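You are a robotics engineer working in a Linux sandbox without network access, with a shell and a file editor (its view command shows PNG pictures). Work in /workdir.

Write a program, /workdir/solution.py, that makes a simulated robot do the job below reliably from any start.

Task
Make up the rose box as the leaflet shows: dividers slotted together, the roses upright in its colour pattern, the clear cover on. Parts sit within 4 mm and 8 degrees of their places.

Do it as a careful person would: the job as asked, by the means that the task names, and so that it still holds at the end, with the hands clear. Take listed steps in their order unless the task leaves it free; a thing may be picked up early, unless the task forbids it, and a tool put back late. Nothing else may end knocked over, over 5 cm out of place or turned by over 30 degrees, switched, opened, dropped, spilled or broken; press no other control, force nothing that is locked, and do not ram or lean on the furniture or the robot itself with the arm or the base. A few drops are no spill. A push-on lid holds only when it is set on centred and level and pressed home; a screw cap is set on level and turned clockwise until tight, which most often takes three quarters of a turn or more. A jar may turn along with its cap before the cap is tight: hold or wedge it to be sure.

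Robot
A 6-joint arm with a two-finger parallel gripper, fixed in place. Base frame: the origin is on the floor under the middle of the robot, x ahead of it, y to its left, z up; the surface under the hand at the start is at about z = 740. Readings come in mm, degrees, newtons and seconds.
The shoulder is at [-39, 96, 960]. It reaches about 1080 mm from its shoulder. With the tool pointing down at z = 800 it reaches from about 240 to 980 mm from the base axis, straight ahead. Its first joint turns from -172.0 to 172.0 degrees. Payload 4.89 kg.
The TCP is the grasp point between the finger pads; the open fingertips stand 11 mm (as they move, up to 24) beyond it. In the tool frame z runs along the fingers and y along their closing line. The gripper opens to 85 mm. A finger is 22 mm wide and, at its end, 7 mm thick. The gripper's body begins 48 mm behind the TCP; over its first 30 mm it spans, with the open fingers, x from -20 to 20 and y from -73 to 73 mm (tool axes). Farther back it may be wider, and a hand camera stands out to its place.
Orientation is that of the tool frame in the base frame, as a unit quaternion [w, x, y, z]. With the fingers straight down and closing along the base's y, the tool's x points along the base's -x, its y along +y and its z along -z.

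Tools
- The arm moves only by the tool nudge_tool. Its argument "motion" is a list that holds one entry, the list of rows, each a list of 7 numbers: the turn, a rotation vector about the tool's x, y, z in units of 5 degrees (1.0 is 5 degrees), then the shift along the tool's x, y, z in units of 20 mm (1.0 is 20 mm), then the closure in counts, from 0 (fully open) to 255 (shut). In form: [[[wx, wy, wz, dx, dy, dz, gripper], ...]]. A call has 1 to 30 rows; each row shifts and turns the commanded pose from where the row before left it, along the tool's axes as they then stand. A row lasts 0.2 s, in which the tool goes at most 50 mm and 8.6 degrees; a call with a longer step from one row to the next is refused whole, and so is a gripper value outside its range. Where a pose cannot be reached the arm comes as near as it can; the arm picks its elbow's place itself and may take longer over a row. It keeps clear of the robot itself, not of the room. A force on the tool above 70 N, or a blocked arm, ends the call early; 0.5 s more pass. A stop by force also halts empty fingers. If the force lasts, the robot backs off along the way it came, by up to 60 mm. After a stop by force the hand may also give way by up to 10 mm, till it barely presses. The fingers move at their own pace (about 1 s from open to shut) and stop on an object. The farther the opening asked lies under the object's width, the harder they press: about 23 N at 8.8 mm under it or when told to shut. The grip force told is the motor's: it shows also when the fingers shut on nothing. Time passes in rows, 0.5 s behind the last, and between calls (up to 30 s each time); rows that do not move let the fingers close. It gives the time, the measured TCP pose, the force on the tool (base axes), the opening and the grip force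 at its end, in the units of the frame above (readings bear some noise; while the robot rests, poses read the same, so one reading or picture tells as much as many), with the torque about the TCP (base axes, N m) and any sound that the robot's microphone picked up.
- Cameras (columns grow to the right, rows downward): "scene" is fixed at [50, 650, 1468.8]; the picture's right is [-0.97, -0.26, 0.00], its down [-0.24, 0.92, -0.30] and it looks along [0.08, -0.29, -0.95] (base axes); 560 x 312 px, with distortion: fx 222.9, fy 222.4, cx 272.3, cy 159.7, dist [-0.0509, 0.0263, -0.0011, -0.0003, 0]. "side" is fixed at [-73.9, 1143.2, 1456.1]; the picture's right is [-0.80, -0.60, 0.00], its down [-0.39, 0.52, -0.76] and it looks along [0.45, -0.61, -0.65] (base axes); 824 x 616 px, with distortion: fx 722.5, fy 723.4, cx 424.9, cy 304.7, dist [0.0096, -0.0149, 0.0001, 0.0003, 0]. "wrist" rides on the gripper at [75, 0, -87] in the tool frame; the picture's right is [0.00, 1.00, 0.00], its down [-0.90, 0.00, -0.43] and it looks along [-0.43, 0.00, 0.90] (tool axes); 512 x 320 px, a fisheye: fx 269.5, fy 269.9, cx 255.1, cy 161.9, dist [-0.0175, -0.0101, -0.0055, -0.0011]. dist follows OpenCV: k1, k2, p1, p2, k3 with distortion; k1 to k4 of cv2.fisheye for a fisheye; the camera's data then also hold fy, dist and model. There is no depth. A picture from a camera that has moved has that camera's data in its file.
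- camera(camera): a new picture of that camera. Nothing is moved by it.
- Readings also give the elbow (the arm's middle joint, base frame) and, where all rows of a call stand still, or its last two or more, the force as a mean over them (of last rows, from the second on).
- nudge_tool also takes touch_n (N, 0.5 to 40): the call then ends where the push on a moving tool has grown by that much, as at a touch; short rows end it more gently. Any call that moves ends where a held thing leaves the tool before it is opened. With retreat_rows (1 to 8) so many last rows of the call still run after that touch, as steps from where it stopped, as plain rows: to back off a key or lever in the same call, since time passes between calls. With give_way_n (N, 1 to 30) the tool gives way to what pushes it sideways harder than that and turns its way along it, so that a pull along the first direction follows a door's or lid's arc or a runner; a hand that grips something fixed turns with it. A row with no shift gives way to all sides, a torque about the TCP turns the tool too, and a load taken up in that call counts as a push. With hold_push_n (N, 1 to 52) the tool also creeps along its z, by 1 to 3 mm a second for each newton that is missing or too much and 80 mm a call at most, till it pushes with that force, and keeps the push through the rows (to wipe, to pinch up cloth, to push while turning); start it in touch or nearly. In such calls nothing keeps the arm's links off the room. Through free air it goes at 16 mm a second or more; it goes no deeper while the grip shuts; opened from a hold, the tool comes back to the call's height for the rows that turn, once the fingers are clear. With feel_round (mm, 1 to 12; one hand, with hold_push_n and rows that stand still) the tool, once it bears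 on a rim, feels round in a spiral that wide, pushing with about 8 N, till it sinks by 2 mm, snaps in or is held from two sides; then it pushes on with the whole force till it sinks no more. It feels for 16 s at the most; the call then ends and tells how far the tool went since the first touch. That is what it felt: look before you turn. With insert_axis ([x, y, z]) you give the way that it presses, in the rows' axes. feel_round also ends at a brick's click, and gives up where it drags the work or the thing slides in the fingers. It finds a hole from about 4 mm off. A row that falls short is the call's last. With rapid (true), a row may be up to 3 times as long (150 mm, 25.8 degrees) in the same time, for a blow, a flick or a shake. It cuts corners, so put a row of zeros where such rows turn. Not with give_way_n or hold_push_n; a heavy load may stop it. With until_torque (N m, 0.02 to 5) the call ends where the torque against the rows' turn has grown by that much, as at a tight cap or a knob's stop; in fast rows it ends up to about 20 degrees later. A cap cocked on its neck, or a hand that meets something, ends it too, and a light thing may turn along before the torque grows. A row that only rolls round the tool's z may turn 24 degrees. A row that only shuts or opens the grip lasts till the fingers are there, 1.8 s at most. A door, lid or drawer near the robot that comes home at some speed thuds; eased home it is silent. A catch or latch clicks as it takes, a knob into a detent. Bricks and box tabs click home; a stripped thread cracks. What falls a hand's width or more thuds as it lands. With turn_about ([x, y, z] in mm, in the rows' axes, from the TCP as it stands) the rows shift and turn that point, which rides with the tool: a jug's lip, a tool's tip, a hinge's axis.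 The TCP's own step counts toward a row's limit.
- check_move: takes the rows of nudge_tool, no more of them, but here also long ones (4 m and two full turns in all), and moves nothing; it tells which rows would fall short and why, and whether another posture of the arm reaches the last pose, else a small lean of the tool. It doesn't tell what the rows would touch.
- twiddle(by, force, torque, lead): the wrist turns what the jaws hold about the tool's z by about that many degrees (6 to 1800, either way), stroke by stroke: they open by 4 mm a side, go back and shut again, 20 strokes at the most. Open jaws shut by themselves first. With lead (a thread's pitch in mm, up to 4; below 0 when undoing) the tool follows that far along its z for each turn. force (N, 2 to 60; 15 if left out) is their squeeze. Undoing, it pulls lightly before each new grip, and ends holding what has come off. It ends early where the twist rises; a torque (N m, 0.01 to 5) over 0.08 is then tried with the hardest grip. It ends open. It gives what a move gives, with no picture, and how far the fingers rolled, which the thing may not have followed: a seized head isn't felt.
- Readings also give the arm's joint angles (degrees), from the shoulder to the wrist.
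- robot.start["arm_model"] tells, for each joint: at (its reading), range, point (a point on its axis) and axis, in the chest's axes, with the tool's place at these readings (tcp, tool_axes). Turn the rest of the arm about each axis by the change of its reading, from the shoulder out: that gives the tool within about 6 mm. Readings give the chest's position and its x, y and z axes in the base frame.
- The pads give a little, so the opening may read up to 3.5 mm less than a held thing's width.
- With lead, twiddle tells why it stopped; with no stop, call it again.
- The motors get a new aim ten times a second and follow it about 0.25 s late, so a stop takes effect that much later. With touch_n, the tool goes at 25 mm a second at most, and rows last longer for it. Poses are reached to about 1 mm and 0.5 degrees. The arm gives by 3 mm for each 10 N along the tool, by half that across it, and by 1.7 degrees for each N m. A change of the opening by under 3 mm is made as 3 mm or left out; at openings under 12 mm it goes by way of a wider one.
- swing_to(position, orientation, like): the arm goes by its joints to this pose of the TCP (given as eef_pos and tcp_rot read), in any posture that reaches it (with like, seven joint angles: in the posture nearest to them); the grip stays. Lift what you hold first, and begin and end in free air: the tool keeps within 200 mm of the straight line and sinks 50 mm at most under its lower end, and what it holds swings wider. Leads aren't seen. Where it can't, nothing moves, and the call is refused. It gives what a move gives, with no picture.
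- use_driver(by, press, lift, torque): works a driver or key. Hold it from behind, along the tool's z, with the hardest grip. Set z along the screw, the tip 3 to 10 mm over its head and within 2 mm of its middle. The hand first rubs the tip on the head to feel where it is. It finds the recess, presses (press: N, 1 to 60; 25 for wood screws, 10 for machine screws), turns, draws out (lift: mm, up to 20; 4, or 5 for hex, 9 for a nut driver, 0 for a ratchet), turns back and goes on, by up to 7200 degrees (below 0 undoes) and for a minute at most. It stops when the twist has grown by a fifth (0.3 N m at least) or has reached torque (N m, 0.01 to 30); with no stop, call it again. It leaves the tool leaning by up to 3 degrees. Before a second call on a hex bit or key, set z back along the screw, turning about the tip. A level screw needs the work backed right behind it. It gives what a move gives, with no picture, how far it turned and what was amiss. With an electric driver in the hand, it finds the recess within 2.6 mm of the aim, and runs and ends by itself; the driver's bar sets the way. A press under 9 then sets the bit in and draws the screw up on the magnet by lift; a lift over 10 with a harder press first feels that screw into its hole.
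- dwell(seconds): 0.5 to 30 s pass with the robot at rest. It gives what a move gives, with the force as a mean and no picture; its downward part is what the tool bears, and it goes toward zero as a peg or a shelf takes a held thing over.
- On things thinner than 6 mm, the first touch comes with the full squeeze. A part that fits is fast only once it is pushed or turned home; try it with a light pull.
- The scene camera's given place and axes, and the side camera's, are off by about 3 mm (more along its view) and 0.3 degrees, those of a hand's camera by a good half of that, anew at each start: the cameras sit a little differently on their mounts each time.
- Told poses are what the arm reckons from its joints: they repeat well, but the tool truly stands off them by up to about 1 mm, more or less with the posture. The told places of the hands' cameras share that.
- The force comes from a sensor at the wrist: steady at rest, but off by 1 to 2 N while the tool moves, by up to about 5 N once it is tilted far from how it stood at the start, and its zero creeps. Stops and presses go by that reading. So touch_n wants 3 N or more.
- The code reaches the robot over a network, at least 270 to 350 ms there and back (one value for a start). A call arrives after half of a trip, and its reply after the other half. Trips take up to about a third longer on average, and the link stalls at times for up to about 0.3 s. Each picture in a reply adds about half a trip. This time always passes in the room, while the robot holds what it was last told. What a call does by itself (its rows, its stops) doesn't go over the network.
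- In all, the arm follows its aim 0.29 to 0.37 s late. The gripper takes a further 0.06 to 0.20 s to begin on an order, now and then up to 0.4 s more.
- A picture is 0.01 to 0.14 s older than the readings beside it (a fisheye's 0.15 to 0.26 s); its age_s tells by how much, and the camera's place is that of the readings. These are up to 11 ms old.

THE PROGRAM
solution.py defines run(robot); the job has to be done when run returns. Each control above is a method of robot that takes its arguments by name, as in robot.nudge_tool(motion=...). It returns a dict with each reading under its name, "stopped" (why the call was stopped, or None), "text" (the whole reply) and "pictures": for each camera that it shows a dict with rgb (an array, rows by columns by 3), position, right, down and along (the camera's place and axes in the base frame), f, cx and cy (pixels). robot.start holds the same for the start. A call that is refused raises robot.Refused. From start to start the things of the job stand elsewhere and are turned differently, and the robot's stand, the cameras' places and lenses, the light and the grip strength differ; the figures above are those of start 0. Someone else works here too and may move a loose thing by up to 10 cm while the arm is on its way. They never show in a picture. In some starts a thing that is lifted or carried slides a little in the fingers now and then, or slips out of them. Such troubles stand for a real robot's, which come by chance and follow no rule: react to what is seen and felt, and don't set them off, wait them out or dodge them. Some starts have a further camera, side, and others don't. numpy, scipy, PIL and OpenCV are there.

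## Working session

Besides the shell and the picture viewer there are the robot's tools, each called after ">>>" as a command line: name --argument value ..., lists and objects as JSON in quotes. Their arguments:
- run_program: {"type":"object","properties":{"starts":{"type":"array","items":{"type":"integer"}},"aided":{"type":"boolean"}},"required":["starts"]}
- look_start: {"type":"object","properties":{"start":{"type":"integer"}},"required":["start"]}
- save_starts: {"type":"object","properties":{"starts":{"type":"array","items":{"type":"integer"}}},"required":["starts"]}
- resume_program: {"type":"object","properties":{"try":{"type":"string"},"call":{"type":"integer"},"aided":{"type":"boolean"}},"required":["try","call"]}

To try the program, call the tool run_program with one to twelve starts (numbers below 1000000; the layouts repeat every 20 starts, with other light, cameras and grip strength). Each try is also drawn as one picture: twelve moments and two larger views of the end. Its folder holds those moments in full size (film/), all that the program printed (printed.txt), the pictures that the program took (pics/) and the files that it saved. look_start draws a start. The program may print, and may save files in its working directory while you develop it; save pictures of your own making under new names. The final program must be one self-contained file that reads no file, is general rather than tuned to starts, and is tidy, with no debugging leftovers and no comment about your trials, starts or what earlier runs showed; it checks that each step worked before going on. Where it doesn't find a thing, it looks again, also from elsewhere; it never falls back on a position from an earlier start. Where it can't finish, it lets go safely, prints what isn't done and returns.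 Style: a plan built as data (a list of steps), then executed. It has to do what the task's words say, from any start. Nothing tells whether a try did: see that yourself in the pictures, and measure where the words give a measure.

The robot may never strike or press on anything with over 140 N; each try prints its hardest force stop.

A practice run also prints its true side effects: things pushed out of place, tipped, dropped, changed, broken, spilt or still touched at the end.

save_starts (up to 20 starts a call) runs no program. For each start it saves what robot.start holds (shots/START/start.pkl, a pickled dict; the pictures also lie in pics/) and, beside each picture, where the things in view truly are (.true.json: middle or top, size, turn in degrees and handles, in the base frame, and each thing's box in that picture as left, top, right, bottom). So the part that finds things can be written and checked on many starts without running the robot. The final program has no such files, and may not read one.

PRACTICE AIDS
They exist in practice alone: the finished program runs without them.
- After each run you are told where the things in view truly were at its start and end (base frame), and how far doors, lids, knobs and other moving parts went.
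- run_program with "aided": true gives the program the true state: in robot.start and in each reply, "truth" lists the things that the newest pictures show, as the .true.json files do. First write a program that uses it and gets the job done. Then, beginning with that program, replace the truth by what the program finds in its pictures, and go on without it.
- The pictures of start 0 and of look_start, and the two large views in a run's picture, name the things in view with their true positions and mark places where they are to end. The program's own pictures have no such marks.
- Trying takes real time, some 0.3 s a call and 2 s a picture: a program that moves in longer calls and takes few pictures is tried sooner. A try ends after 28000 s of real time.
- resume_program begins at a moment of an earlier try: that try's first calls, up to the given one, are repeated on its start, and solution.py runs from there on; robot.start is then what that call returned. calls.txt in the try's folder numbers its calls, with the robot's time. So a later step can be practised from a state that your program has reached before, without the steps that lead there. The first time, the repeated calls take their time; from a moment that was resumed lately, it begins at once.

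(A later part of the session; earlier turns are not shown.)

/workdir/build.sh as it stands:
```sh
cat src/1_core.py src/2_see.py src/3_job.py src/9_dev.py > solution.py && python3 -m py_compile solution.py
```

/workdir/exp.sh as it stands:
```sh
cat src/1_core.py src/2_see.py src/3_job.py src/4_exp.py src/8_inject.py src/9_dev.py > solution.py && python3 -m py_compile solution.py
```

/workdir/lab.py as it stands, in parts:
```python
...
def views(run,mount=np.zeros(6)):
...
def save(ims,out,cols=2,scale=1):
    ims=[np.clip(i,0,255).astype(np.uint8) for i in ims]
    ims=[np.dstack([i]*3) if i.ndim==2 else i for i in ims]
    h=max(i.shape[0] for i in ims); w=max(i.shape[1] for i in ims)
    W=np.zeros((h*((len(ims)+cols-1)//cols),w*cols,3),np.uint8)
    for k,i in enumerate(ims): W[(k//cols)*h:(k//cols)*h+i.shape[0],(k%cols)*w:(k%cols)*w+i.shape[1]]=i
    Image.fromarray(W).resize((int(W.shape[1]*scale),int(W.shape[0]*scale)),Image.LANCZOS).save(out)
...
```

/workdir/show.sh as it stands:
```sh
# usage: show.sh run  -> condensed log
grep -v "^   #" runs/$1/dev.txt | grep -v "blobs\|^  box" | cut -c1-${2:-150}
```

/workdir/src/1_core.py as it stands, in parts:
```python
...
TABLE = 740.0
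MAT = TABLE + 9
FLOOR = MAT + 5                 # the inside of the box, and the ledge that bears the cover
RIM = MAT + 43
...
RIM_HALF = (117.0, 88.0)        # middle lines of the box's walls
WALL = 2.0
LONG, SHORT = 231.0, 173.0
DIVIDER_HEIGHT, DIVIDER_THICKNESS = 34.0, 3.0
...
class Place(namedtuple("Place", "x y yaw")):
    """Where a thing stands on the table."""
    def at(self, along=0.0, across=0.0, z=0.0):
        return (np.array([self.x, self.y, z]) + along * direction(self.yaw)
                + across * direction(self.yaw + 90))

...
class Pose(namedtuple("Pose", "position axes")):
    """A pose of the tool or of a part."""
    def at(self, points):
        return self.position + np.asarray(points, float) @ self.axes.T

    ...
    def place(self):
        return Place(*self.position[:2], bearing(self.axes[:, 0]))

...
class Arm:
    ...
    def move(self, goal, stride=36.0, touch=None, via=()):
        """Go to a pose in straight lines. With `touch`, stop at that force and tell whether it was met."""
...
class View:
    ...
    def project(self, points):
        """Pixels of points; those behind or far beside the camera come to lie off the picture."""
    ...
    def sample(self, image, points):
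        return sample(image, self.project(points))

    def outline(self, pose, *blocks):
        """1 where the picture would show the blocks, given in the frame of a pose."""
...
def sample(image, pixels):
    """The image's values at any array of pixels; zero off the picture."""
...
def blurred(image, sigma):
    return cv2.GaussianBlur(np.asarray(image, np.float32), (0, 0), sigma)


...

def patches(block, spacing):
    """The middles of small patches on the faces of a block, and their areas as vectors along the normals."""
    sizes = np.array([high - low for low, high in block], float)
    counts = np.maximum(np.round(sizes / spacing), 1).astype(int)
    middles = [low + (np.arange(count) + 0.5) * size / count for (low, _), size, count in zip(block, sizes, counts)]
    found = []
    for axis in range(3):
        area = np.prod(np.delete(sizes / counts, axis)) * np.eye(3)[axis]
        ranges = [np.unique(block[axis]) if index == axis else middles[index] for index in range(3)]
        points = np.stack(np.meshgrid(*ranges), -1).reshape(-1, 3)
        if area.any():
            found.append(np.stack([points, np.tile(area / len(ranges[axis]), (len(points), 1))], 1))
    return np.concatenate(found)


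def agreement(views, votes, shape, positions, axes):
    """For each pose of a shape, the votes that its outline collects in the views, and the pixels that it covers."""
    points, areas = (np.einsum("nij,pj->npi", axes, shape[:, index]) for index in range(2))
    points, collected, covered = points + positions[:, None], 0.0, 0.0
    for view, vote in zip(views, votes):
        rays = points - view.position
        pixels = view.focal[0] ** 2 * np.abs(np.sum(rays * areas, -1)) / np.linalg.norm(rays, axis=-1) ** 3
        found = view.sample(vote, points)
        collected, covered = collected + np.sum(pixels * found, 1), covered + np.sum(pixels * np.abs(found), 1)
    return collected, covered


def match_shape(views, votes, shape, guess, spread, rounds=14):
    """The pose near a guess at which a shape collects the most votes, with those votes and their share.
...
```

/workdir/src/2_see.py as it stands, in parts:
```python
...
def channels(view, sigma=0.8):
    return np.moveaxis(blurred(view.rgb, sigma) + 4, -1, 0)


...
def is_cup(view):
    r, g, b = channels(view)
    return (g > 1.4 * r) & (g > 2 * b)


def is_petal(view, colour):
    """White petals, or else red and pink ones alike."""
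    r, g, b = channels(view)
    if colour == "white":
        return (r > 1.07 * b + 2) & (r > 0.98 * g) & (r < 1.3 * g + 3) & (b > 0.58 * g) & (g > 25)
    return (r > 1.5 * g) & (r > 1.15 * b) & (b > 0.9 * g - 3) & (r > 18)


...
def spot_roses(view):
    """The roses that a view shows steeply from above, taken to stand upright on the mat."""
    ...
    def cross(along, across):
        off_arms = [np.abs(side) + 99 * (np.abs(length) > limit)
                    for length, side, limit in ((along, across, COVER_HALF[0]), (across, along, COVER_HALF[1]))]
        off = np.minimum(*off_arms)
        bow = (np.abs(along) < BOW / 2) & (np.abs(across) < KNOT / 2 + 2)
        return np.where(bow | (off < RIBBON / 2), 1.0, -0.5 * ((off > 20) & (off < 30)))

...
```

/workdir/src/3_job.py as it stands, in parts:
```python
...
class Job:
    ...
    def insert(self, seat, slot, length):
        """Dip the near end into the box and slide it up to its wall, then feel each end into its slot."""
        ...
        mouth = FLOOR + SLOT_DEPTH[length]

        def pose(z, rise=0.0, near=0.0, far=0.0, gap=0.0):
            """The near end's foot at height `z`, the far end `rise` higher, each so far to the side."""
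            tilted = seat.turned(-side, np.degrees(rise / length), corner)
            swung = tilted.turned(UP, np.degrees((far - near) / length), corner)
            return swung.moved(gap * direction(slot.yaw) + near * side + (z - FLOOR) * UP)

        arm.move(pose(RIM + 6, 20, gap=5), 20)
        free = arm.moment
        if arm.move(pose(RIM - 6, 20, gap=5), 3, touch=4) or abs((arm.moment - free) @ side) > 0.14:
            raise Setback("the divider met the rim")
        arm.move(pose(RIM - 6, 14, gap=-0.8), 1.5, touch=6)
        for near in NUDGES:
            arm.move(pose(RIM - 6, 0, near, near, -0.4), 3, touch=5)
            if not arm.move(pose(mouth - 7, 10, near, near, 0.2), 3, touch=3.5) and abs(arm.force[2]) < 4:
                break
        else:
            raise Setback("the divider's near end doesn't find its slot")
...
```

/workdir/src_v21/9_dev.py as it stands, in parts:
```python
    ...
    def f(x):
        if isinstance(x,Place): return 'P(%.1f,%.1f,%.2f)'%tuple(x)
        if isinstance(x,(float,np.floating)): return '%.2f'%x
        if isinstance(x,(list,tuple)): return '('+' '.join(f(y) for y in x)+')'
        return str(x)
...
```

>>> run_program --starts '[120,121,125]'

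```text
start 120: the program ran to its end; ended at 856 s after 492 calls; force stops 0; side effects: none; picture: runs/023_start120/film.png
truly, at the start (base frame, mm): long divider middle [518.0, 710.0, 766.0], turned -90.0 degrees; long divider middle [544.0, 710.0, 766.0], turned -90.0 degrees; short divider middle [440.0, 710.0, 766.0], turned -90.0 degrees; short divider middle [466.0, 710.0, 766.0], turned -90.0 degrees; short divider middle [492.0, 710.0, 766.0], turned -90.0 degrees; red paper rose middle [260.0, 529.0, 777.0], turned -12.0 degrees; pink paper rose middle [386.0, 741.0, 777.0], turned -90.0 degrees; pink paper rose middle [314.0, 876.0, 760.0], turned 29.0 degrees; red paper rose middle [386.0, 617.0, 777.0], turned -90.0 degrees; pink paper rose middle [324.0, 679.0, 777.0], turned -90.0 degrees; white paper rose middle [262.0, 741.0, 777.0], turned -90.0 degrees; white paper rose middle [386.0, 803.0, 777.0], turned -90.0 degrees; pink paper rose middle [261.0, 645.0, 777.0], turned 107.0 degrees; red paper rose middle [386.0, 679.0, 777.0], turned -90.0 degrees; pink paper rose middle [263.0, 414.0, 777.0], turned -28.0 degrees; pink paper rose middle [262.0, 803.0, 777.0], turned -90.0 degrees
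truly, at the end (base frame, mm): long divider middle [451.0, 424.0, 771.0], turned -90.0 degrees; long divider middle [393.0, 425.0, 771.0], turned -90.0 degrees; short divider middle [422.0, 482.0, 771.0], turned 180.0 degrees; short divider middle [422.0, 367.0, 771.0], turned -180.0 degrees; short divider middle [422.0, 425.0, 771.0], turned -180.0 degrees; red paper rose middle [479.0, 337.0, 782.0], turned -42.0 degrees; pink paper rose middle [362.0, 395.0, 782.0], turned -150.0 degrees; pink paper rose middle [362.0, 454.0, 782.0], turned -105.0 degrees; red paper rose middle [362.0, 338.0, 782.0], turned -90.0 degrees; pink paper rose middle [421.0, 338.0, 782.0], turned -45.0 degrees; white paper rose middle [421.0, 396.0, 782.0], turned -120.0 degrees; white paper rose middle [421.0, 454.0, 782.0], turned -105.0 degrees; pink paper rose middle [478.0, 454.0, 782.0], turned 32.0 degrees; red paper rose middle [362.0, 511.0, 782.0], turned -105.0 degrees; pink paper rose middle [479.0, 397.0, 782.0], turned -88.0 degrees; pink paper rose middle [421.0, 511.0, 782.0], turned -75.0 degrees

start 121: the program ran to its end; ended at 780 s after 454 calls; force stops 0; side effects: none; picture: runs/023_start121/film.png
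truly, at the start (base frame, mm): long divider middle [713.0, 373.0, 766.0], turned -45.0 degrees; long divider middle [731.0, 392.0, 766.0], turned -45.0 degrees; short divider middle [658.0, 318.0, 766.0], turned -45.0 degrees; short divider middle [676.0, 337.0, 766.0], turned -45.0 degrees; short divider middle [694.0, 355.0, 766.0], turned -45.0 degrees; red paper rose middle [554.0, 170.0, 777.0], turned -45.0 degrees; pink paper rose middle [598.0, 302.0, 777.0], turned -45.0 degrees; pink paper rose middle [510.0, 302.0, 777.0], turned -45.0 degrees; red paper rose middle [790.0, -23.0, 777.0], turned 130.0 degrees; pink paper rose middle [615.0, 197.0, 777.0], turned -46.0 degrees; white paper rose middle [510.0, 214.0, 777.0], turned -45.0 degrees; white paper rose middle [554.0, 346.0, 777.0], turned -45.0 degrees; pink paper rose middle [598.0, 127.0, 777.0], turned -45.0 degrees; red paper rose middle [641.0, 258.0, 777.0], turned -45.0 degrees; pink paper rose middle [554.0, 258.0, 777.0], turned -45.0 degrees; pink paper rose middle [450.0, 255.0, 777.0], turned 145.0 degrees
truly, at the end (base frame, mm): long divider middle [867.0, 127.0, 771.0], turned -45.0 degrees; long divider middle [826.0, 86.0, 771.0], turned -46.0 degrees; short divider middle [806.0, 148.0, 771.0], turned 44.0 degrees; short divider middle [887.0, 65.0, 771.0], turned 45.0 degrees; short divider middle [847.0, 106.0, 771.0], turned 45.0 degrees; red paper rose middle [744.0, 128.0, 782.0], turned -60.0 degrees; pink paper rose middle [867.0, 168.0, 782.0], turned -1.0 degrees; pink paper rose middle [785.0, 168.0, 782.0], turned -121.0 degrees; red paper rose middle [948.0, 85.0, 782.0], turned 114.0 degrees; pink paper rose middle [908.0, 126.0, 782.0], turned -16.0 degrees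; white paper rose middle [866.0, 86.0, 782.0], turned -46.0 degrees; white paper rose middle [827.0, 127.0, 782.0], turned -61.0 degrees; pink paper rose middle [908.0, 45.0, 782.0], turned -91.0 degrees; red paper rose middle [826.0, 209.0, 782.0], turned -75.0 degrees; pink paper rose middle [826.0, 46.0, 782.0], turned -1.0 degrees; pink paper rose middle [785.0, 86.0, 782.0], turned 160.0 degrees

start 125: the program ran to its end; ended at 876 s after 495 calls; force stops 0; side effects: none; picture: runs/023_start125/film.png
truly, at the start (base frame, mm): long divider middle [768.0, -240.0, 766.0], turned -90.0 degrees; long divider middle [794.0, -240.0, 766.0], turned -90.0 degrees; short divider middle [690.0, -240.0, 766.0], turned -90.0 degrees; short divider middle [716.0, -240.0, 766.0], turned -90.0 degrees; short divider middle [742.0, -240.0, 766.0], turned -90.0 degrees; red paper rose middle [512.0, -271.0, 777.0], turned -90.0 degrees; pink paper rose middle [636.0, -209.0, 777.0], turned -90.0 degrees; pink paper rose middle [574.0, -147.0, 777.0], turned -90.0 degrees; red paper rose middle [636.0, -333.0, 777.0], turned -90.0 degrees; pink paper rose middle [527.0, -465.0, 777.0], turned -170.0 degrees; white paper rose middle [512.0, -209.0, 777.0], turned -90.0 degrees; white paper rose middle [636.0, -147.0, 777.0], turned -90.0 degrees; pink paper rose middle [512.0, -333.0, 777.0], turned -90.0 degrees; red paper rose middle [574.0, -344.0, 777.0], turned 160.0 degrees; pink paper rose middle [574.0, -209.0, 777.0], turned -90.0 degrees; pink paper rose middle [511.0, -135.0, 777.0], turned 32.0 degrees
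truly, at the end (base frame, mm): long divider middle [704.0, -524.0, 771.0], turned -90.0 degrees; long divider middle [646.0, -524.0, 771.0], turned -90.0 degrees; short divider middle [675.0, -524.0, 771.0], turned 0.0 degrees; short divider middle [675.0, -582.0, 771.0], turned 0.0 degrees; short divider middle [675.0, -467.0, 771.0], turned 0.0 degrees; red paper rose middle [617.0, -437.0, 782.0], turned -105.0 degrees; pink paper rose middle [733.0, -495.0, 782.0], turned -75.0 degrees; pink paper rose middle [675.0, -437.0, 782.0], turned -165.0 degrees; red paper rose middle [617.0, -612.0, 782.0], turned -105.0 degrees; pink paper rose middle [732.0, -553.0, 782.0], turned -126.0 degrees; white paper rose middle [674.0, -554.0, 782.0], turned -90.0 degrees; white paper rose middle [674.0, -495.0, 782.0], turned -105.0 degrees; pink paper rose middle [675.0, -612.0, 782.0], turned -135.0 degrees; red paper rose middle [733.0, -437.0, 782.0], turned 148.0 degrees; pink paper rose middle [617.0, -553.0, 782.0], turned -45.0 degrees; pink paper rose middle [617.0, -495.0, 782.0], turned 45.0 degrees
slot in a short divider: the divider met the rim
```

```bash
cd /workdir; for s in 120 121 125; do echo == $s; sh show.sh 023_start$s 170 | grep -v "in cell\|STEP\|  rose\|grip\|hover\|put\|held P\|seated\|insert\|pressed\|^divider"; done; grep -B4 "SETBACK" runs/023_start125/dev.txt | cut -c1-200
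```

```text
== 120
box P(424.6,425.7,90.01) mount [-0.42  1.66  3.38 -0.13 -0.04 -0.02]
survey (P(510.7,688.4,89.65) P(433.7,708.0,88.98)) P(383.6,48.7,15.00) 12 ((r [324. 618.]) (p [386. 742.]) (r [386. 618.]) (w [386. 804.]) (p [263. 415.]) (w [261. 741.])
  spot [531.1  229.78 749.  ] 76.38
  stand up 90.00 81.00 101
  spot [311.13 765.03 749.  ] 63.31
  stand up 180.00 81.00 163
   cover match 0.86
   cover fit [ 0.11 -0.02  0.04  2.04 -0.1  -0.01] [34 34 33 33  6  7 12 16]
cover P(383.6,48.7,15.00) (P(384.6,49.3,15.58) 815.97 [0.09 0.17])
  way (False 0)
   cover fit [ 1.16  0.05 -1.25  0.19 -0.05 -0.11] [10 11 12 12  0 10  9  9]
  lowered 0 0 [ 0.18  0.58 -0.18] [-1.1  0.8 -2. ]
   cover match 0.98
   cover fit [-0.07 -0.02 -0.17 -0.02 -0.26  0.02] [29 29 34 34  0  1  1  3]
cover P(421.0,425.5,90.00) (P(421.5,425.4,89.95) 820.82 [-0.04  0.  ])
== 121
box P(848.7,106.2,134.87) mount [ 2.09 -1.38 -1.67  0.2   0.04  0.03]
survey (P(734.5,351.2,133.47) P(653.1,317.6,136.45)) P(1092.7,-96.8,153.00) 12 ((r [642. 259.]) (p [615. 197.]) (r [791. -23.]) (r [667.  85.]) (p [510. 302.]) (w [554. 3
   cover match 0.91
   cover fit [-0.25  0.12 -0.33  0.04 -0.15 -0.06] [28 34 31 31 16 12 18 15]
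cover P(1092.7,-96.8,153.00) (P(1094.3,-96.5,154.24) 813.84 [ 0.18 -0.03])
  way (False 35)
   cover fit [ 1.14 -1.92  1.18  0.03  0.19 -0.11] [ 0 11 16 16  0  0 12 12]
  lowered 0 0 [ 0.6  -0.46  0.32] [-0.1  0.   1.7]
   cover match 0.71
   cover fit [-0.09 -0.11  0.43  0.22 -0.2  -0.07] [33 33 34 34  1  2  0  3]
cover P(846.4,107.1,135.00) (P(846.6,106.1,134.05) 819.49 [ 0.24 -0.05])
== 125
box P(675.8,-524.6,90.02) mount [-0.12 -0.66  0.27  0.18 -0.05 -0.02]
survey (P(690.1,-236.9,90.00) P(768.0,-270.9,90.00)) P(559.8,-823.6,93.00) 12 ((p [ 528. -465.]) (p [ 574. -147.]) (w [ 636. -147.]) (r [ 511. -271.]) (r [ 637. -333.]) (
SETBACK the divider met the rim
survey (P(689.7,-236.5,90.00)) P(559.7,-822.8,93.00) 12 ((p [ 528. -465.]) (p [ 574. -147.]) (w [ 636. -147.]) (r [ 511. -272.]) (r [ 637. -334.]) (r [ 574. -345.]) (r [ 
   cover match 0.94
   cover fit [-0.    0.02  0.08  0.5  -0.08 -0.06] [32 34 27 34  9  6  2  7]
cover P(559.7,-822.8,93.00) (P(560.9,-822.7,93.01) 813.95 [-2.18 -2.17])
  way (False 15)
   cover fit [ 0.68 -0.52  1.1  -0.35  0.79 -0.05] [11 10 16 15  5  0 11 11]
  lowered 0 0 [ 0.63 -0.65  0.61] [ 0.5 -0.3 -0.7]
   cover match 0.80
   cover fit [ 0.04 -0.09  0.07  0.07 -0.38  0.  ] [32 33 34 34  0  1  0  0]
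cover P(675.2,-525.7,90.00) (P(675.5,-524.4,89.89) 819.19 [ 0.12 -0.11])
  box P(676.0,-523.4,90.11)
  held P(664.0,-523.4,0.02) P(665.2,-524.1,-0.13)
   #84 t 158.00 [668.7, -523.2, 850.5] F [-0.9, -0.1, -0.1] M [0.01, -0.13, -0.03] w 2.80 35.30   
   #85 t 160.10 [667.4, -523.0, 838.3] F [-0.1, 0.0, 0.4] M [-0.01, 0.01, -0.01] w 2.80 36.10 {'touch_n': 4}  
SETBACK the divider met the rim
```

View /workdir/runs/023_start125/film.png

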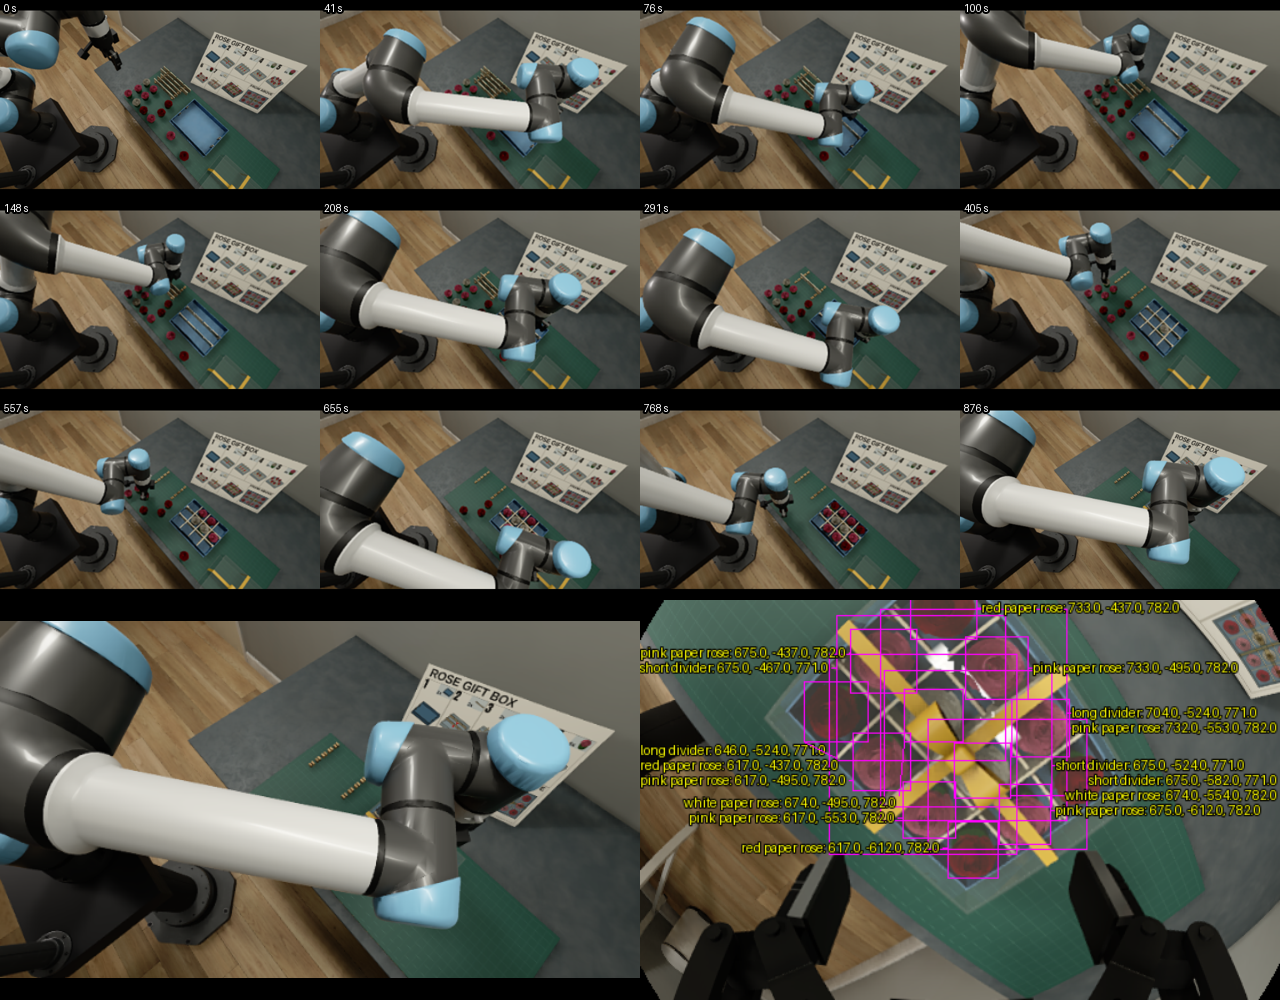

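```bash
cd /workdir && python3 - <<'E'
s=open('src/3_job.py').read()
s=s.replace('''        arm.move(pose(RIM + 6, 20, gap=5), 20)
        free = arm.moment
''','''        arm.move(pose(RIM + 12, 20, gap=5), 20)
        arm.move(pose(RIM + 5, 20, gap=5), 2.5)
        free = arm.moment
''')
open('src/3_job.py','w').write(s)
E
sh build.sh; for s in 120 121 125; do ls -l --time-style=full-iso runs/023_start$s/pics | awk '{print $7}' | sort | sed -n '2p;$p'; ls runs/023_start$s/pics/*.png | wc -l; ls -l --time-style=full-iso runs/023_start$s/dev.txt | awk '{print $7}'; done; cat t36.py; python3 t36.py 022
```

```text
00:00:00.000000000
00:00:00.000000000
148
07:54:48.006260010
00:00:00.000000000
00:00:00.000000000
139
07:51:04.184506578
00:00:00.000000000
00:00:00.000000000
150
07:56:02.691304249
from lab import *
import sys
run=sys.argv[1]
ims=[]
for d in sorted(glob.glob(f'runs/{run}_start*')):
    r=d.split('/')[1]; vs=views(r)
    T=vs[-1].log['truth']
    odd=[t for t in T if 'divider' in t['name'] and (t['tilt']>2 or min(abs(t['centre'][2]-766),abs(t['centre'][2]-771))>1)]
    inj=[l.strip() for l in open(d+'/dev.txt') if l.startswith(('INJECT','SETBACK'))]
    print(r,inj,[(t['centre'],t['tilt']) for t in odd])
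    if odd:
        c=np.array(odd[0]['centre'],float)
        cand=sorted(vs[-10:],key=lambda v:np.linalg.norm(v.project(c)-[256,130]))
        for v in cand[:2]:
            im=np.ascontiguousarray(np.clip(v.rgb*1.1,0,255).astype(np.uint8)[:260]); cv2.putText(im,r[4:],(5,20),0,0.6,(255,255,0),2); ims.append(im)
save(ims,'v/a.png',4,0.95)
022_start100 ['INJECT divider 0 4', 'SETBACK stopped in row 1: the held thing left the tool'] []
022_start101 ['INJECT divider 0 2', 'SETBACK stopped in row 1: the held thing left the tool'] []
022_start102 ['INJECT divider 0 14', 'SETBACK stopped in row 1: the held thing left the tool'] [([556.0, 709.0, 771.0], 53), ([541.0, 710.0, 766.0], 5)]
022_start103 ['INJECT divider 5 15', 'SETBACK stopped in row 1: the held thing left the tool'] [([514.0, 652.0, 788.0], 11)]
022_start104 ['INJECT divider 7 14', 'SETBACK stopped in row 1: the held thing left the tool'] [([488.0, 578.0, 799.0], 17)]
022_start105 ['INJECT divider 1 4', 'SETBACK stopped in row 1: the held thing left the tool'] [([675.0, -524.0, 794.0], 10)]
022_start106 ['SETBACK stopped in row 4: the held thing left the tool'] [([806.0, -190.0, 771.0], 53), ([791.0, -190.0, 766.0], 5)]
022_start107 ['INJECT divider 1 5', 'SETBACK stopped in row 1: the held thing left the tool'] [([396.0, 426.0, 790.0], 10)]
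022_start108 ['INJECT divider 11 14', 'SETBACK stopped in row 1: the held thing left the tool'] [([463.0, 448.0, 792.0], 11)]
022_start109 ['INJECT divider 1 5', 'SETBACK stopped in row 1: the held thing left the tool'] [([497.0, 427.0, 790.0], 10)]
022_start110 ["SETBACK the divider's far end doesn't find its slot"] [([636.0, 308.0, 774.0], 7)]
022_start115 ['INJECT divider 8 17', 'SETBACK stopped in row 1: the held thing left the tool'] [([337.0, 677.0, 789.0], 65)]
```

View /workdir/v/a.png

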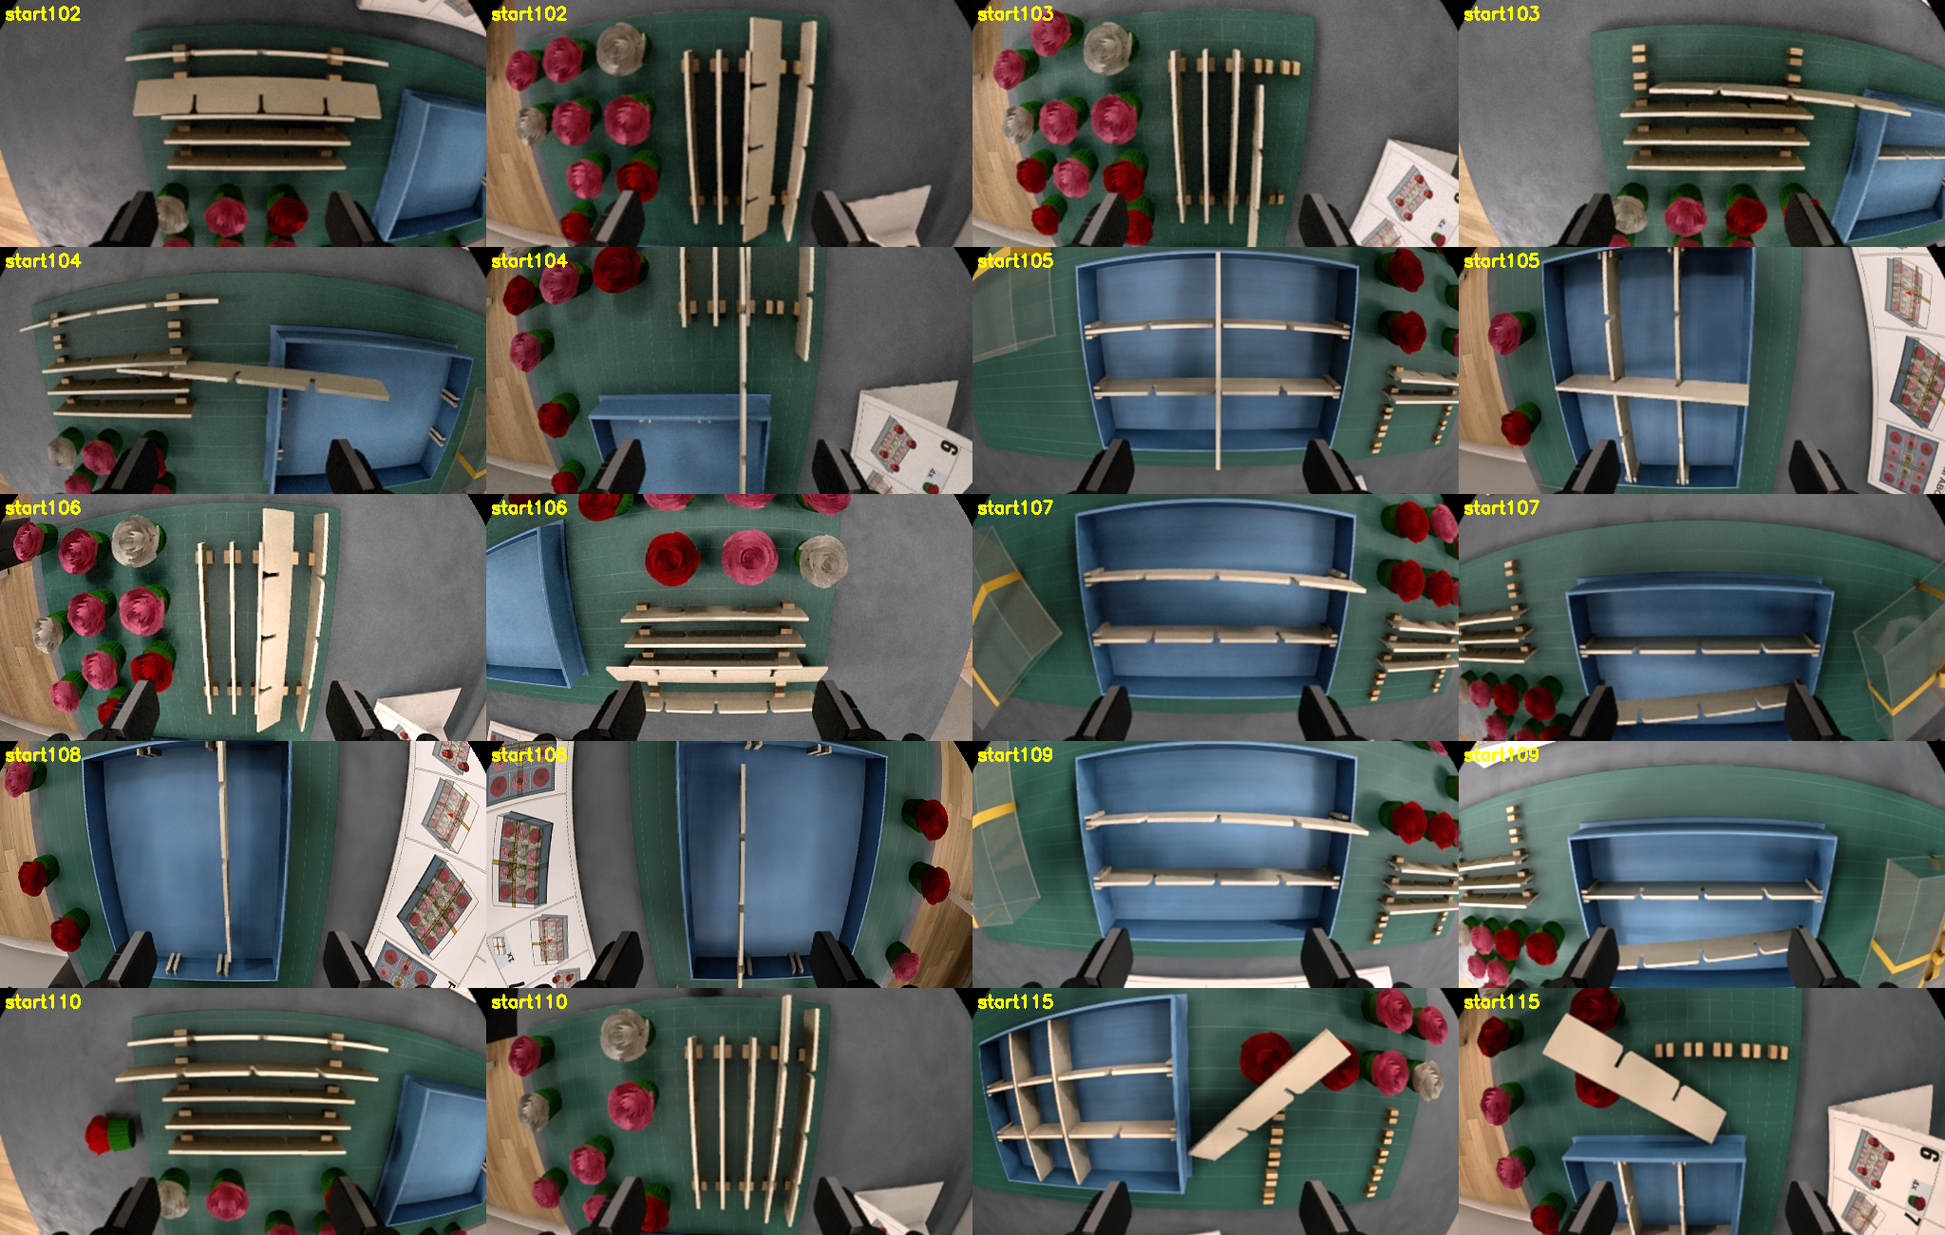

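```bash
cd /workdir && cat > plates.py <<'E'
Plate = namedtuple("Plate", "pose length")      # the pose's x runs along a divider, its z to the top edge


def plate_block(length):
    return tuple((-size / 2, size / 2) for size in (length, DIVIDER_THICKNESS, DIVIDER_HEIGHT))


def wall_blocks():
    (a, b), height = np.add(RIM_HALF, WALL / 2), (FLOOR, RIM)
    return ([((-a, a), sorted((s * b, s * (b - WALL))), height) for s in (-1, 1)]
            + [(sorted((s * a, s * (a - WALL))), (-b, b), height) for s in (-1, 1)])


def board_votes(view, box, whites):
    """1 where a picture shows a divider's board, -1 where it shows the ground, 0 where a board may be hidden."""
    r, g, b = channels(view, 0.5)
    tan = (r > 1.08 * b) & (r > g) & (r < 1.36 * g) & (b > 0.48 * g) & (g > 20)
    ground = (r < 1.08 * g) & ~tan & ~is_cup(view) & (view.outline(box.pose(), *wall_blocks()) == 0)
    halo = (r < 0.6 * cv2.dilate(r, np.ones((5, 5)))) & (cv2.dilate(np.uint8(ground), np.ones((5, 5))) > 0)
    mute = view.outline(box.pose(MAT), ((-600, 600), (-175, 215), (0, 0))) == 0
    for head in whites:
        mute |= view.outline(Pose(head, np.eye(3)), ((-25, 25), (-25, 25), (-22, 16))) > 0
    petals = is_petal(view, "red")
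    return (1.0 * (tan & ~halo & ~mute) - (ground | tan & halo) - PET * (petals & ~tan)) * view.clear


def spot_plates(views, box, whites):
    """The dividers in the views, however they lie: each in turn is fitted to the board that is left unexplained."""
    votes, generator, plates = [board_votes(view, box, whites) for view in views], np.random.default_rng(0), []
    low, high, cell = np.array([-330, -165, TABLE]), np.array([480, 190, RIM + 50]), 3.0
    points = box.pose().at(np.moveaxis(np.mgrid[tuple(slice(a, b, cell) for a, b in zip(low, high))], 0, -1))
    pixels = [view.project(points).astype(np.float32) for view in views]
    left = [LONG] * 2 + [SHORT] * 3
    while left:
        found = np.array([sample(cv2.dilate(vote, np.ones((3, 3))), at) for vote, at in zip(votes, pixels)])
        against, backing = np.sum(found < -0.7, 0), np.sum(found > 0.3, 0)
        worth = np.where(against > 0, -1.0 * np.minimum(against, 3), np.minimum(backing, 5))
        hull = points[worth >= 3]
        if len(hull) < 100:
            break
        fits = []
        blurs = [blurred(np.where(vote < 0, NEG * vote, vote), 0.7) for vote in votes]
        for length in set(left):
            a, b = (hull[generator.integers(len(hull), size=200000)] for _ in range(2))
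            keep = (np.linalg.norm(a - b, axis=1) > 60) & (np.linalg.norm(a - b, axis=1) < length)
            a, b = a[keep][:40000], b[keep][:40000]
            along = (b - a) / np.linalg.norm(b - a, axis=1)[:, None]
            normal = np.cross(along, generator.normal(size=a.shape))
            normal /= np.linalg.norm(normal, axis=1)[:, None]
            axes = np.stack([along, normal, np.cross(along, normal)], -1)
            middles = (a + b) / 2
            probes = np.array([[x, 0, z] for x in np.linspace(-0.47, 0.47, 12) * length for z in (-13, 0, 13)])
            local = (middles[:, None] + np.einsum("nij,pj->npi", axes, probes) - box.pose().position) @ box.pose().axes
            index = np.clip(np.round((local - low) / cell).astype(int), 0, np.array(worth.shape) - 1)
            score = worth[tuple(np.moveaxis(index, -1, 0))].sum(1)
            for best in np.argsort(-score)[:3]:
                pose, total, share = match_shape(views, blurs, patches(plate_block(length), 9), Pose(middles[best], axes[best]), [8, 2, 3, 15, 2, 1.5])
                fits.append((total, share, Plate(pose, length)))
        total, share, plate = max(fits, key=lambda fit: fit[0])
        note("   plate", len(hull), *["%d:%d/%.2f"%(f[2].length,*f[:2]) for f in fits])
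        if share < 0.4:
            break
        plates.append(plate)
        left.remove(plate.length)
        votes = [np.where(cv2.dilate(view.outline(plate.pose, plate_block(plate.length)), np.ones((3, 3))) > 0, np.minimum(vote, 0), vote)
                 for view, vote in zip(views, votes)]
    return plates
NEG=3; PET=0.1
E
cat > t38.py <<'E'
from lab import *
import sys,time,re
exec(open('plates.py').read())
def load(r):
    vs=views(r); txt=open(f'runs/{r}/dev.txt').read()
    box=Place(*map(float,re.findall(r'box P\((.*?)\)',txt)[-1].split(',')))
    k=int(re.findall(r'#(\d+) picture wrist\nsurvey',txt)[-1])
    use=[v for v in vs if v.log['n']>k]; sv=[v for v in vs if v.log['n']<=k][-5:]
    whites=[r.head for v in sv for r in spot_roses(v) if r.colour=='white']
    T=[t for t in vs[-1].log['truth'] if 'divider' in t['name']]
    return box,use,sv,whites,T
if __name__=='__main__':
  if '-q' in sys.argv:
    def note(*a): pass
  for r in [a for a in sys.argv[1:] if a[0]!='-']:
    box,use,sv,whites,T=load(r)
    t0=time.time()
    P=spot_plates(use+sv*('-s' in sys.argv),box,whites)
    print(r,len(use),'views %.0fs'%(time.time()-t0),len(P))
    for p in P:
        t=min(T,key=lambda t:np.linalg.norm(p.pose.position-t['centre']))
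        err=(p.pose.position-t['centre'])@p.pose.place.pose().axes; tilt=np.degrees(np.arccos(abs(p.pose.axes[2,2])))
        bad=np.linalg.norm(err)>3.5 or abs(tilt-t['tilt'])>6 or (t['name'][0]=='l')!=(p.length==LONG)
        if bad or t['tilt']>2 or '-q' not in sys.argv: print('  ',p.length,t['name'][:5],'err',err,'tilt %.0f/%d'%(tilt,t['tilt']),'BAD' if bad else '')
E
(python3 t38.py -q 022_start10{2,3,4,5,6} > /tmp/a.txt &  python3 t38.py -q 022_start1{07,08,09,10,15} > /tmp/b.txt; wait); cat /tmp/a.txt /tmp/b.txt
```

```text
022_start102 12 views 41s 5
   231.0 long  err [ 1.75  1.44 -1.32] tilt 64/53 BAD
   173.0 short err [-92.63 186.12  26.32] tilt 81/0 BAD
022_start103 12 views 54s 5
   231.0 long  err [-3.14 -0.18 -0.36] tilt 12/11 
   231.0 long  err [ 64.38 250.91 -27.86] tilt 49/0 BAD
022_start104 12 views 37s 5
   231.0 long  err [ 3.34 -1.11 -1.39] tilt 17/17 BAD
   231.0 long  err [ 3.25 -0.58  1.43] tilt 1/0 BAD
022_start105 12 views 47s 5
   173.0 short err [-1.92  0.16  0.41] tilt 10/10 
   231.0 long  err [-3.48 -0.1   1.74] tilt 2/0 BAD
   231.0 long  err [ 46.33 185.99 -22.26] tilt 47/0 BAD
022_start106 11 views 34s 5
   231.0 long  err [ 3.41  0.99 -2.81] tilt 64/53 BAD
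   231.0 long  err [ 4.48 -0.22  0.66] tilt 1/0 BAD
   173.0 short err [ 231.39 -162.33   28.14] tilt 47/0 BAD
022_start107 12 views 57s 5
   231.0 long  err [-4.08 -0.17  0.84] tilt 9/10 BAD
   231.0 short err [ 106.23 -221.97   -9.38] tilt 46/0 BAD
022_start108 12 views 39s 5
   231.0 long  err [4.08 0.56 1.19] tilt 1/0 BAD
   231.0 long  err [-0.05  0.57  1.45] tilt 10/11 
022_start109 12 views 52s 5
   231.0 long  err [-3.74 -0.24  0.81] tilt 9/10 BAD
   231.0 long  err [ 26.99 181.98 -37.37] tilt 47/10 BAD
022_start110 12 views 51s 4
   173.0 long  err [23.82 -0.46  0.21] tilt 7/7 BAD
   231.0 long  err [-3.93 -0.11  1.46] tilt 1/0 BAD
022_start115 11 views 41s 3
   231.0 long  err [-4.1  -0.07  2.82] tilt 1/0 BAD
   173.0 short err [ 0.13 -0.77  3.47] tilt 1/0 BAD
```

```bash
cd /workdir && cat > t39.py <<'E'
from t38 import *
r=sys.argv[1]
box,use,sv,whites,T=load(r)
P=spot_plates(use,box,whites)
ims=[]
for v in use[:8]:
    vote=board_votes(v,box,whites)
    im=np.ascontiguousarray(np.clip(v.rgb*1.1,0,255).astype(np.uint8))
    vv=np.dstack([np.maximum(vote,0)*255,np.maximum(vote,0)*255,np.maximum(-vote,0)*200]).astype(np.uint8)
    for p in P:
        c=[[x*p.length/2,0,z*17] for x,z in [(x,1) for x in np.linspace(-1,1,12)]+[(x,-1) for x in np.linspace(1,-1,12)]]
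        px=v.project(p.pose.at(c))
        if px.min()>-999:
            for i in (im,vv): cv2.polylines(i,[np.int32(px*8)],True,(255,0,0),1,cv2.LINE_AA,3)
    ims+=[im[:270],vv[:270]]
save(ims,'v/a.png',4,0.95)
E
python3 t39.py 022_start106
```

```text
   plate 26447 173:33308/0.89 173:33460/0.87 173:33301/0.89 231:37800/0.90 231:37812/0.90 231:37809/0.90
   plate 15313 173:12722/0.88 173:12717/0.88 173:12704/0.88 231:15576/0.88 231:15578/0.88 231:15576/0.88
   plate 10825 173:7695/0.72 173:9393/0.72 173:9394/0.72
   plate 8877 173:7691/0.72 173:7690/0.72 173:7693/0.72
   plate 6952 173:418/0.41 173:433/0.44 173:444/0.45
```

View /workdir/v/a.png

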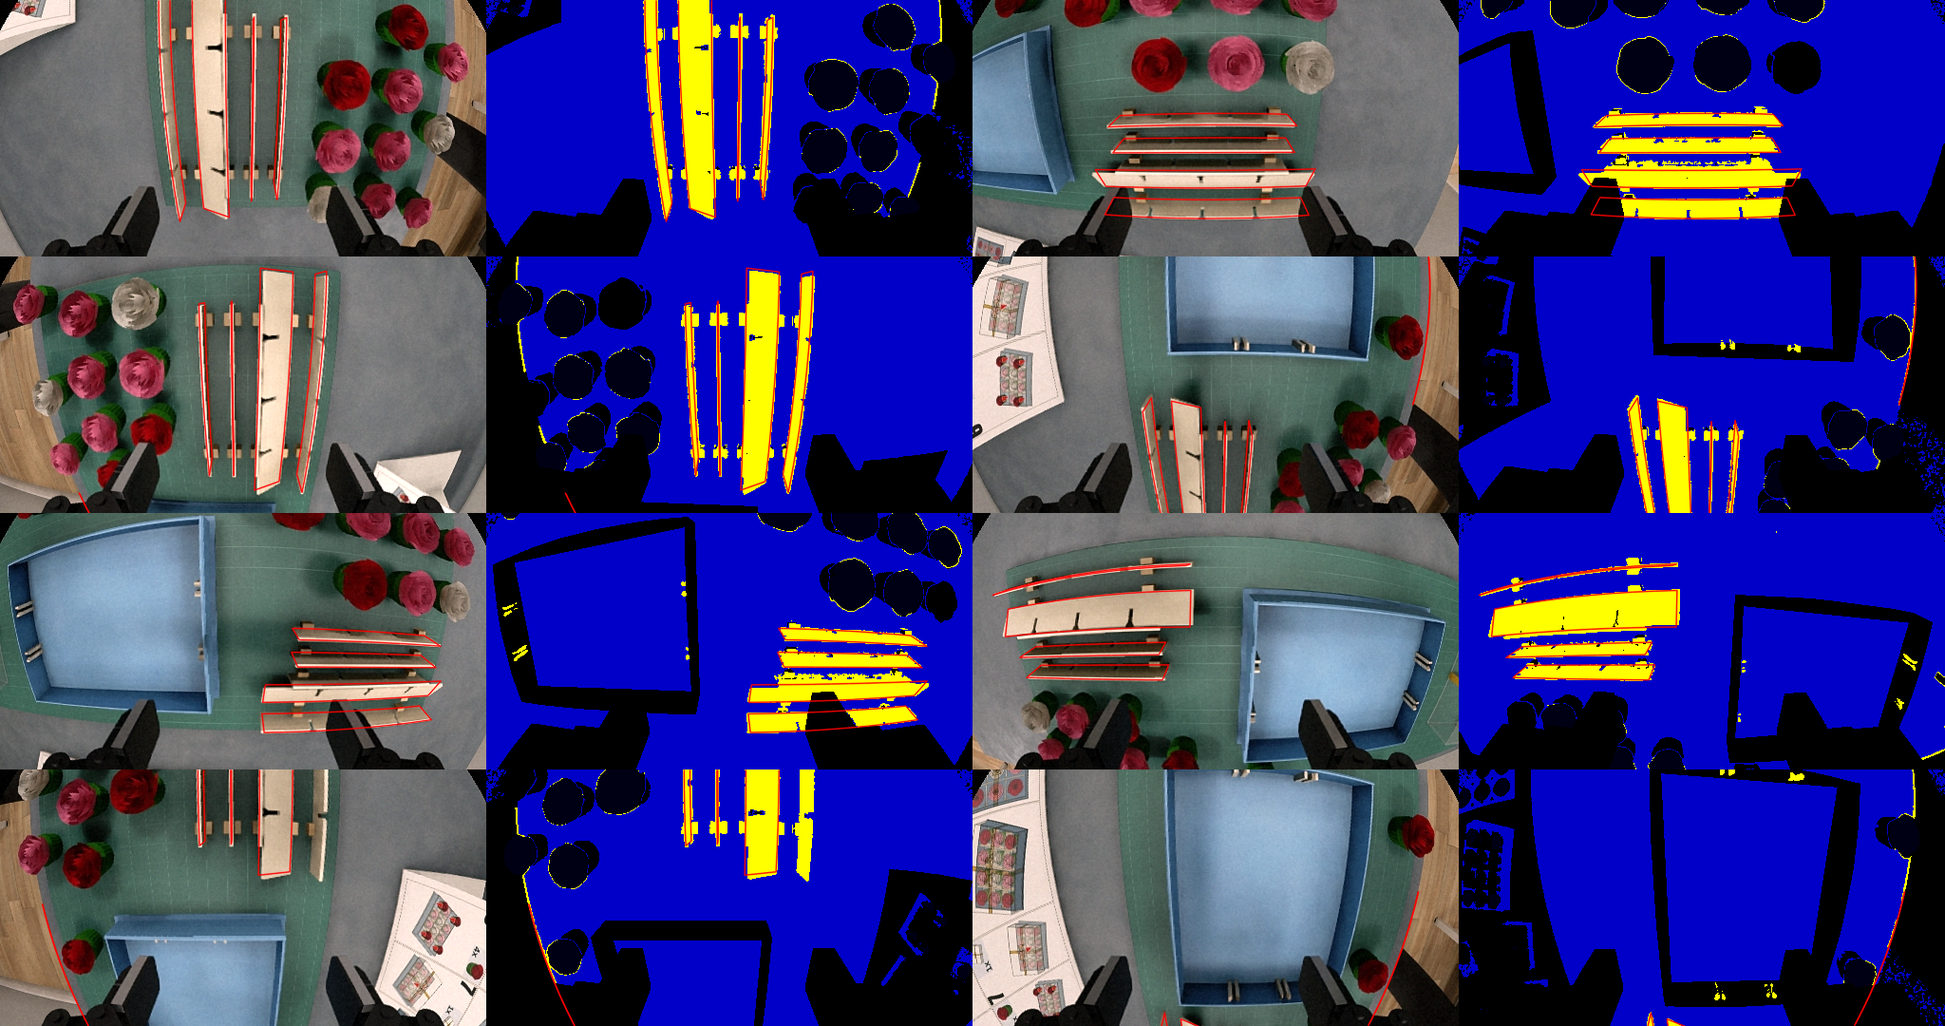

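```bash
cd /workdir && python3 - <<'E'
s=open('src/1_core.py').read()
a=s.index('def patches('); b=s.index('def agreement(')
s=s[:a]+'''def patches(block, spacing):
    """The middles of small patches strewn over the faces of a block, and their areas as vectors along the normals."""
    low, high = np.array(block, float).T
    found = []
    for axis in range(3):
        sides = np.delete(high - low, axis)
        count = int(np.prod(np.maximum(np.round(sides / spacing), 1)))
        steps = np.arange(count) + 0.5
        parts = np.stack([steps / count, steps * 0.618034 % 1], 1)
        levels = np.unique(block[axis])
        area = np.tile(np.prod(sides) / count / len(levels) * np.eye(3)[axis], (count, 1))
        found += [np.stack([np.insert(np.delete(low, axis) + parts * sides, axis, level, 1), area], 1)
                  for level in levels if sides.all()]
    return np.concatenate(found)


'''+s[b:]
open('src/1_core.py','w').write(s)
s=open('plates.py').read()
s=s.replace('''    mute = view.outline(box.pose(MAT), ((-600, 600), (-175, 215), (0, 0))) == 0
''','''    petals = is_petal(view, "red")
    mute = view.outline(box.pose(MAT), ((-600, 600), (-175, 195), (0, 0))) <= cv2.dilate(np.uint8(petals), np.ones((5, 5)))
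''').replace('''    petals = is_petal(view, "red")
    return''','''    return''')
open('plates.py','w').write(s)
E
(python3 t38.py -q 022_start10{2,3,4,5,6} > /tmp/a.txt &  python3 t38.py -q 022_start1{07,08,09,10,15} > /tmp/b.txt; wait); cat /tmp/a.txt /tmp/b.txt
```

```text
022_start102 12 views 35s 5
   231.0 long  err [-0.01  0.81 -0.16] tilt 56/53 
   173.0 short err [-0.81  1.95  1.86] tilt 4/5 
022_start103 12 views 46s 4
   231.0 long  err [0.23 0.25 0.26] tilt 11/11 
022_start104 12 views 35s 5
   231.0 long  err [-2.54  1.02 -1.41] tilt 16/17 
022_start105 12 views 36s 3
   173.0 short err [ 0.22 -0.08  0.68] tilt 10/10 
022_start106 11 views 32s 5
   231.0 long  err [ 1.26  1.   -1.54] tilt 59/53 BAD
   173.0 short err [10.82 -8.37 -3.57] tilt 5/5 BAD
022_start107 12 views 48s 4
   231.0 long  err [ 0.19 -0.07  1.22] tilt 9/10 
022_start108 12 views 38s 5
   231.0 long  err [ 0.05 -0.69  0.98] tilt 10/11 
022_start109 12 views 46s 4
   231.0 long  err [-2.64 -0.17  0.6 ] tilt 9/10 
022_start110 12 views 47s 4
   173.0 long  err [-25.01   0.38  -1.46] tilt 8/7 BAD
022_start115 11 views 40s 3
```

```bash
cd /workdir && python3 t39.py 022_start115 & cd /workdir; python3 t38.py 022_start110 022_start105 | cut -c1-150; wait
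```

```text
   plate 15481 173:11736/0.82 173:13233/0.80 173:13238/0.80 231:15980/0.79 231:15983/0.79 231:15430/0.76
   plate 10648 173:10518/0.64 173:10281/0.63 173:9064/0.55 231:4792/0.22 231:4516/0.20 231:4523/0.20
   plate 8531 173:8358/0.50 173:9035/0.55 173:9032/0.55 231:3032/0.14 231:3234/0.15 231:-282/-0.01
   plate 5640 173:-177/-0.01 173:-616/-0.05 173:-184/-0.02 231:-2581/-0.14 231:-1848/-0.09 231:-1919/-0.10
   plate 13726 173:10435/0.75 173:12033/0.77 173:11970/0.75 231:12177/0.69 231:12389/0.69 231:12174/0.69
   plate 11608 173:9597/0.78 173:10455/0.75 173:9676/0.79 231:9166/0.70 231:3364/0.16 231:9180/0.70
   plate 10094 173:9656/0.78 173:9595/0.78 173:9656/0.78 231:9180/0.70 231:9180/0.70 231:9041/0.70
   plate 7908 173:10333/0.72 173:10272/0.73 173:12299/0.76 231:5556/0.25 231:5558/0.25 231:5724/0.26
   plate 5688 231:1302/0.06 231:1306/0.06 231:1305/0.06
022_start110 12 views 49s 4
   231.0 long  err [-0.31  0.06 -0.17] tilt 0/0 
   173.0 short err [1.35 0.32 0.81] tilt 1/0 
   173.0 long  err [-25.01   0.38  -1.46] tilt 8/7 BAD
   173.0 short err [2.98 0.06 0.5 ] tilt 1/0 
   plate 12322 173:18202/0.83 173:9208/0.51 173:12885/0.78 231:10230/0.44 231:10517/0.46 231:10569/0.46
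   plate 9863 173:12885/0.78 173:12529/0.74 173:12885/0.78 231:7939/0.38 231:7974/0.38 231:7581/0.37
   plate 7742 173:9174/0.61 173:9085/0.60 173:4837/0.36 231:7136/0.33 231:7979/0.38 231:7094/0.33
   plate 6282 231:7246/0.34 231:7578/0.37 231:7660/0.37
022_start105 12 views 41s 3
   173.0 short err [ 0.22 -0.08  0.68] tilt 10/10 
   173.0 short err [-1.92  0.29  0.57] tilt 1/0 
   173.0 short err [-0.17 -0.09  1.06] tilt 1/0 
```

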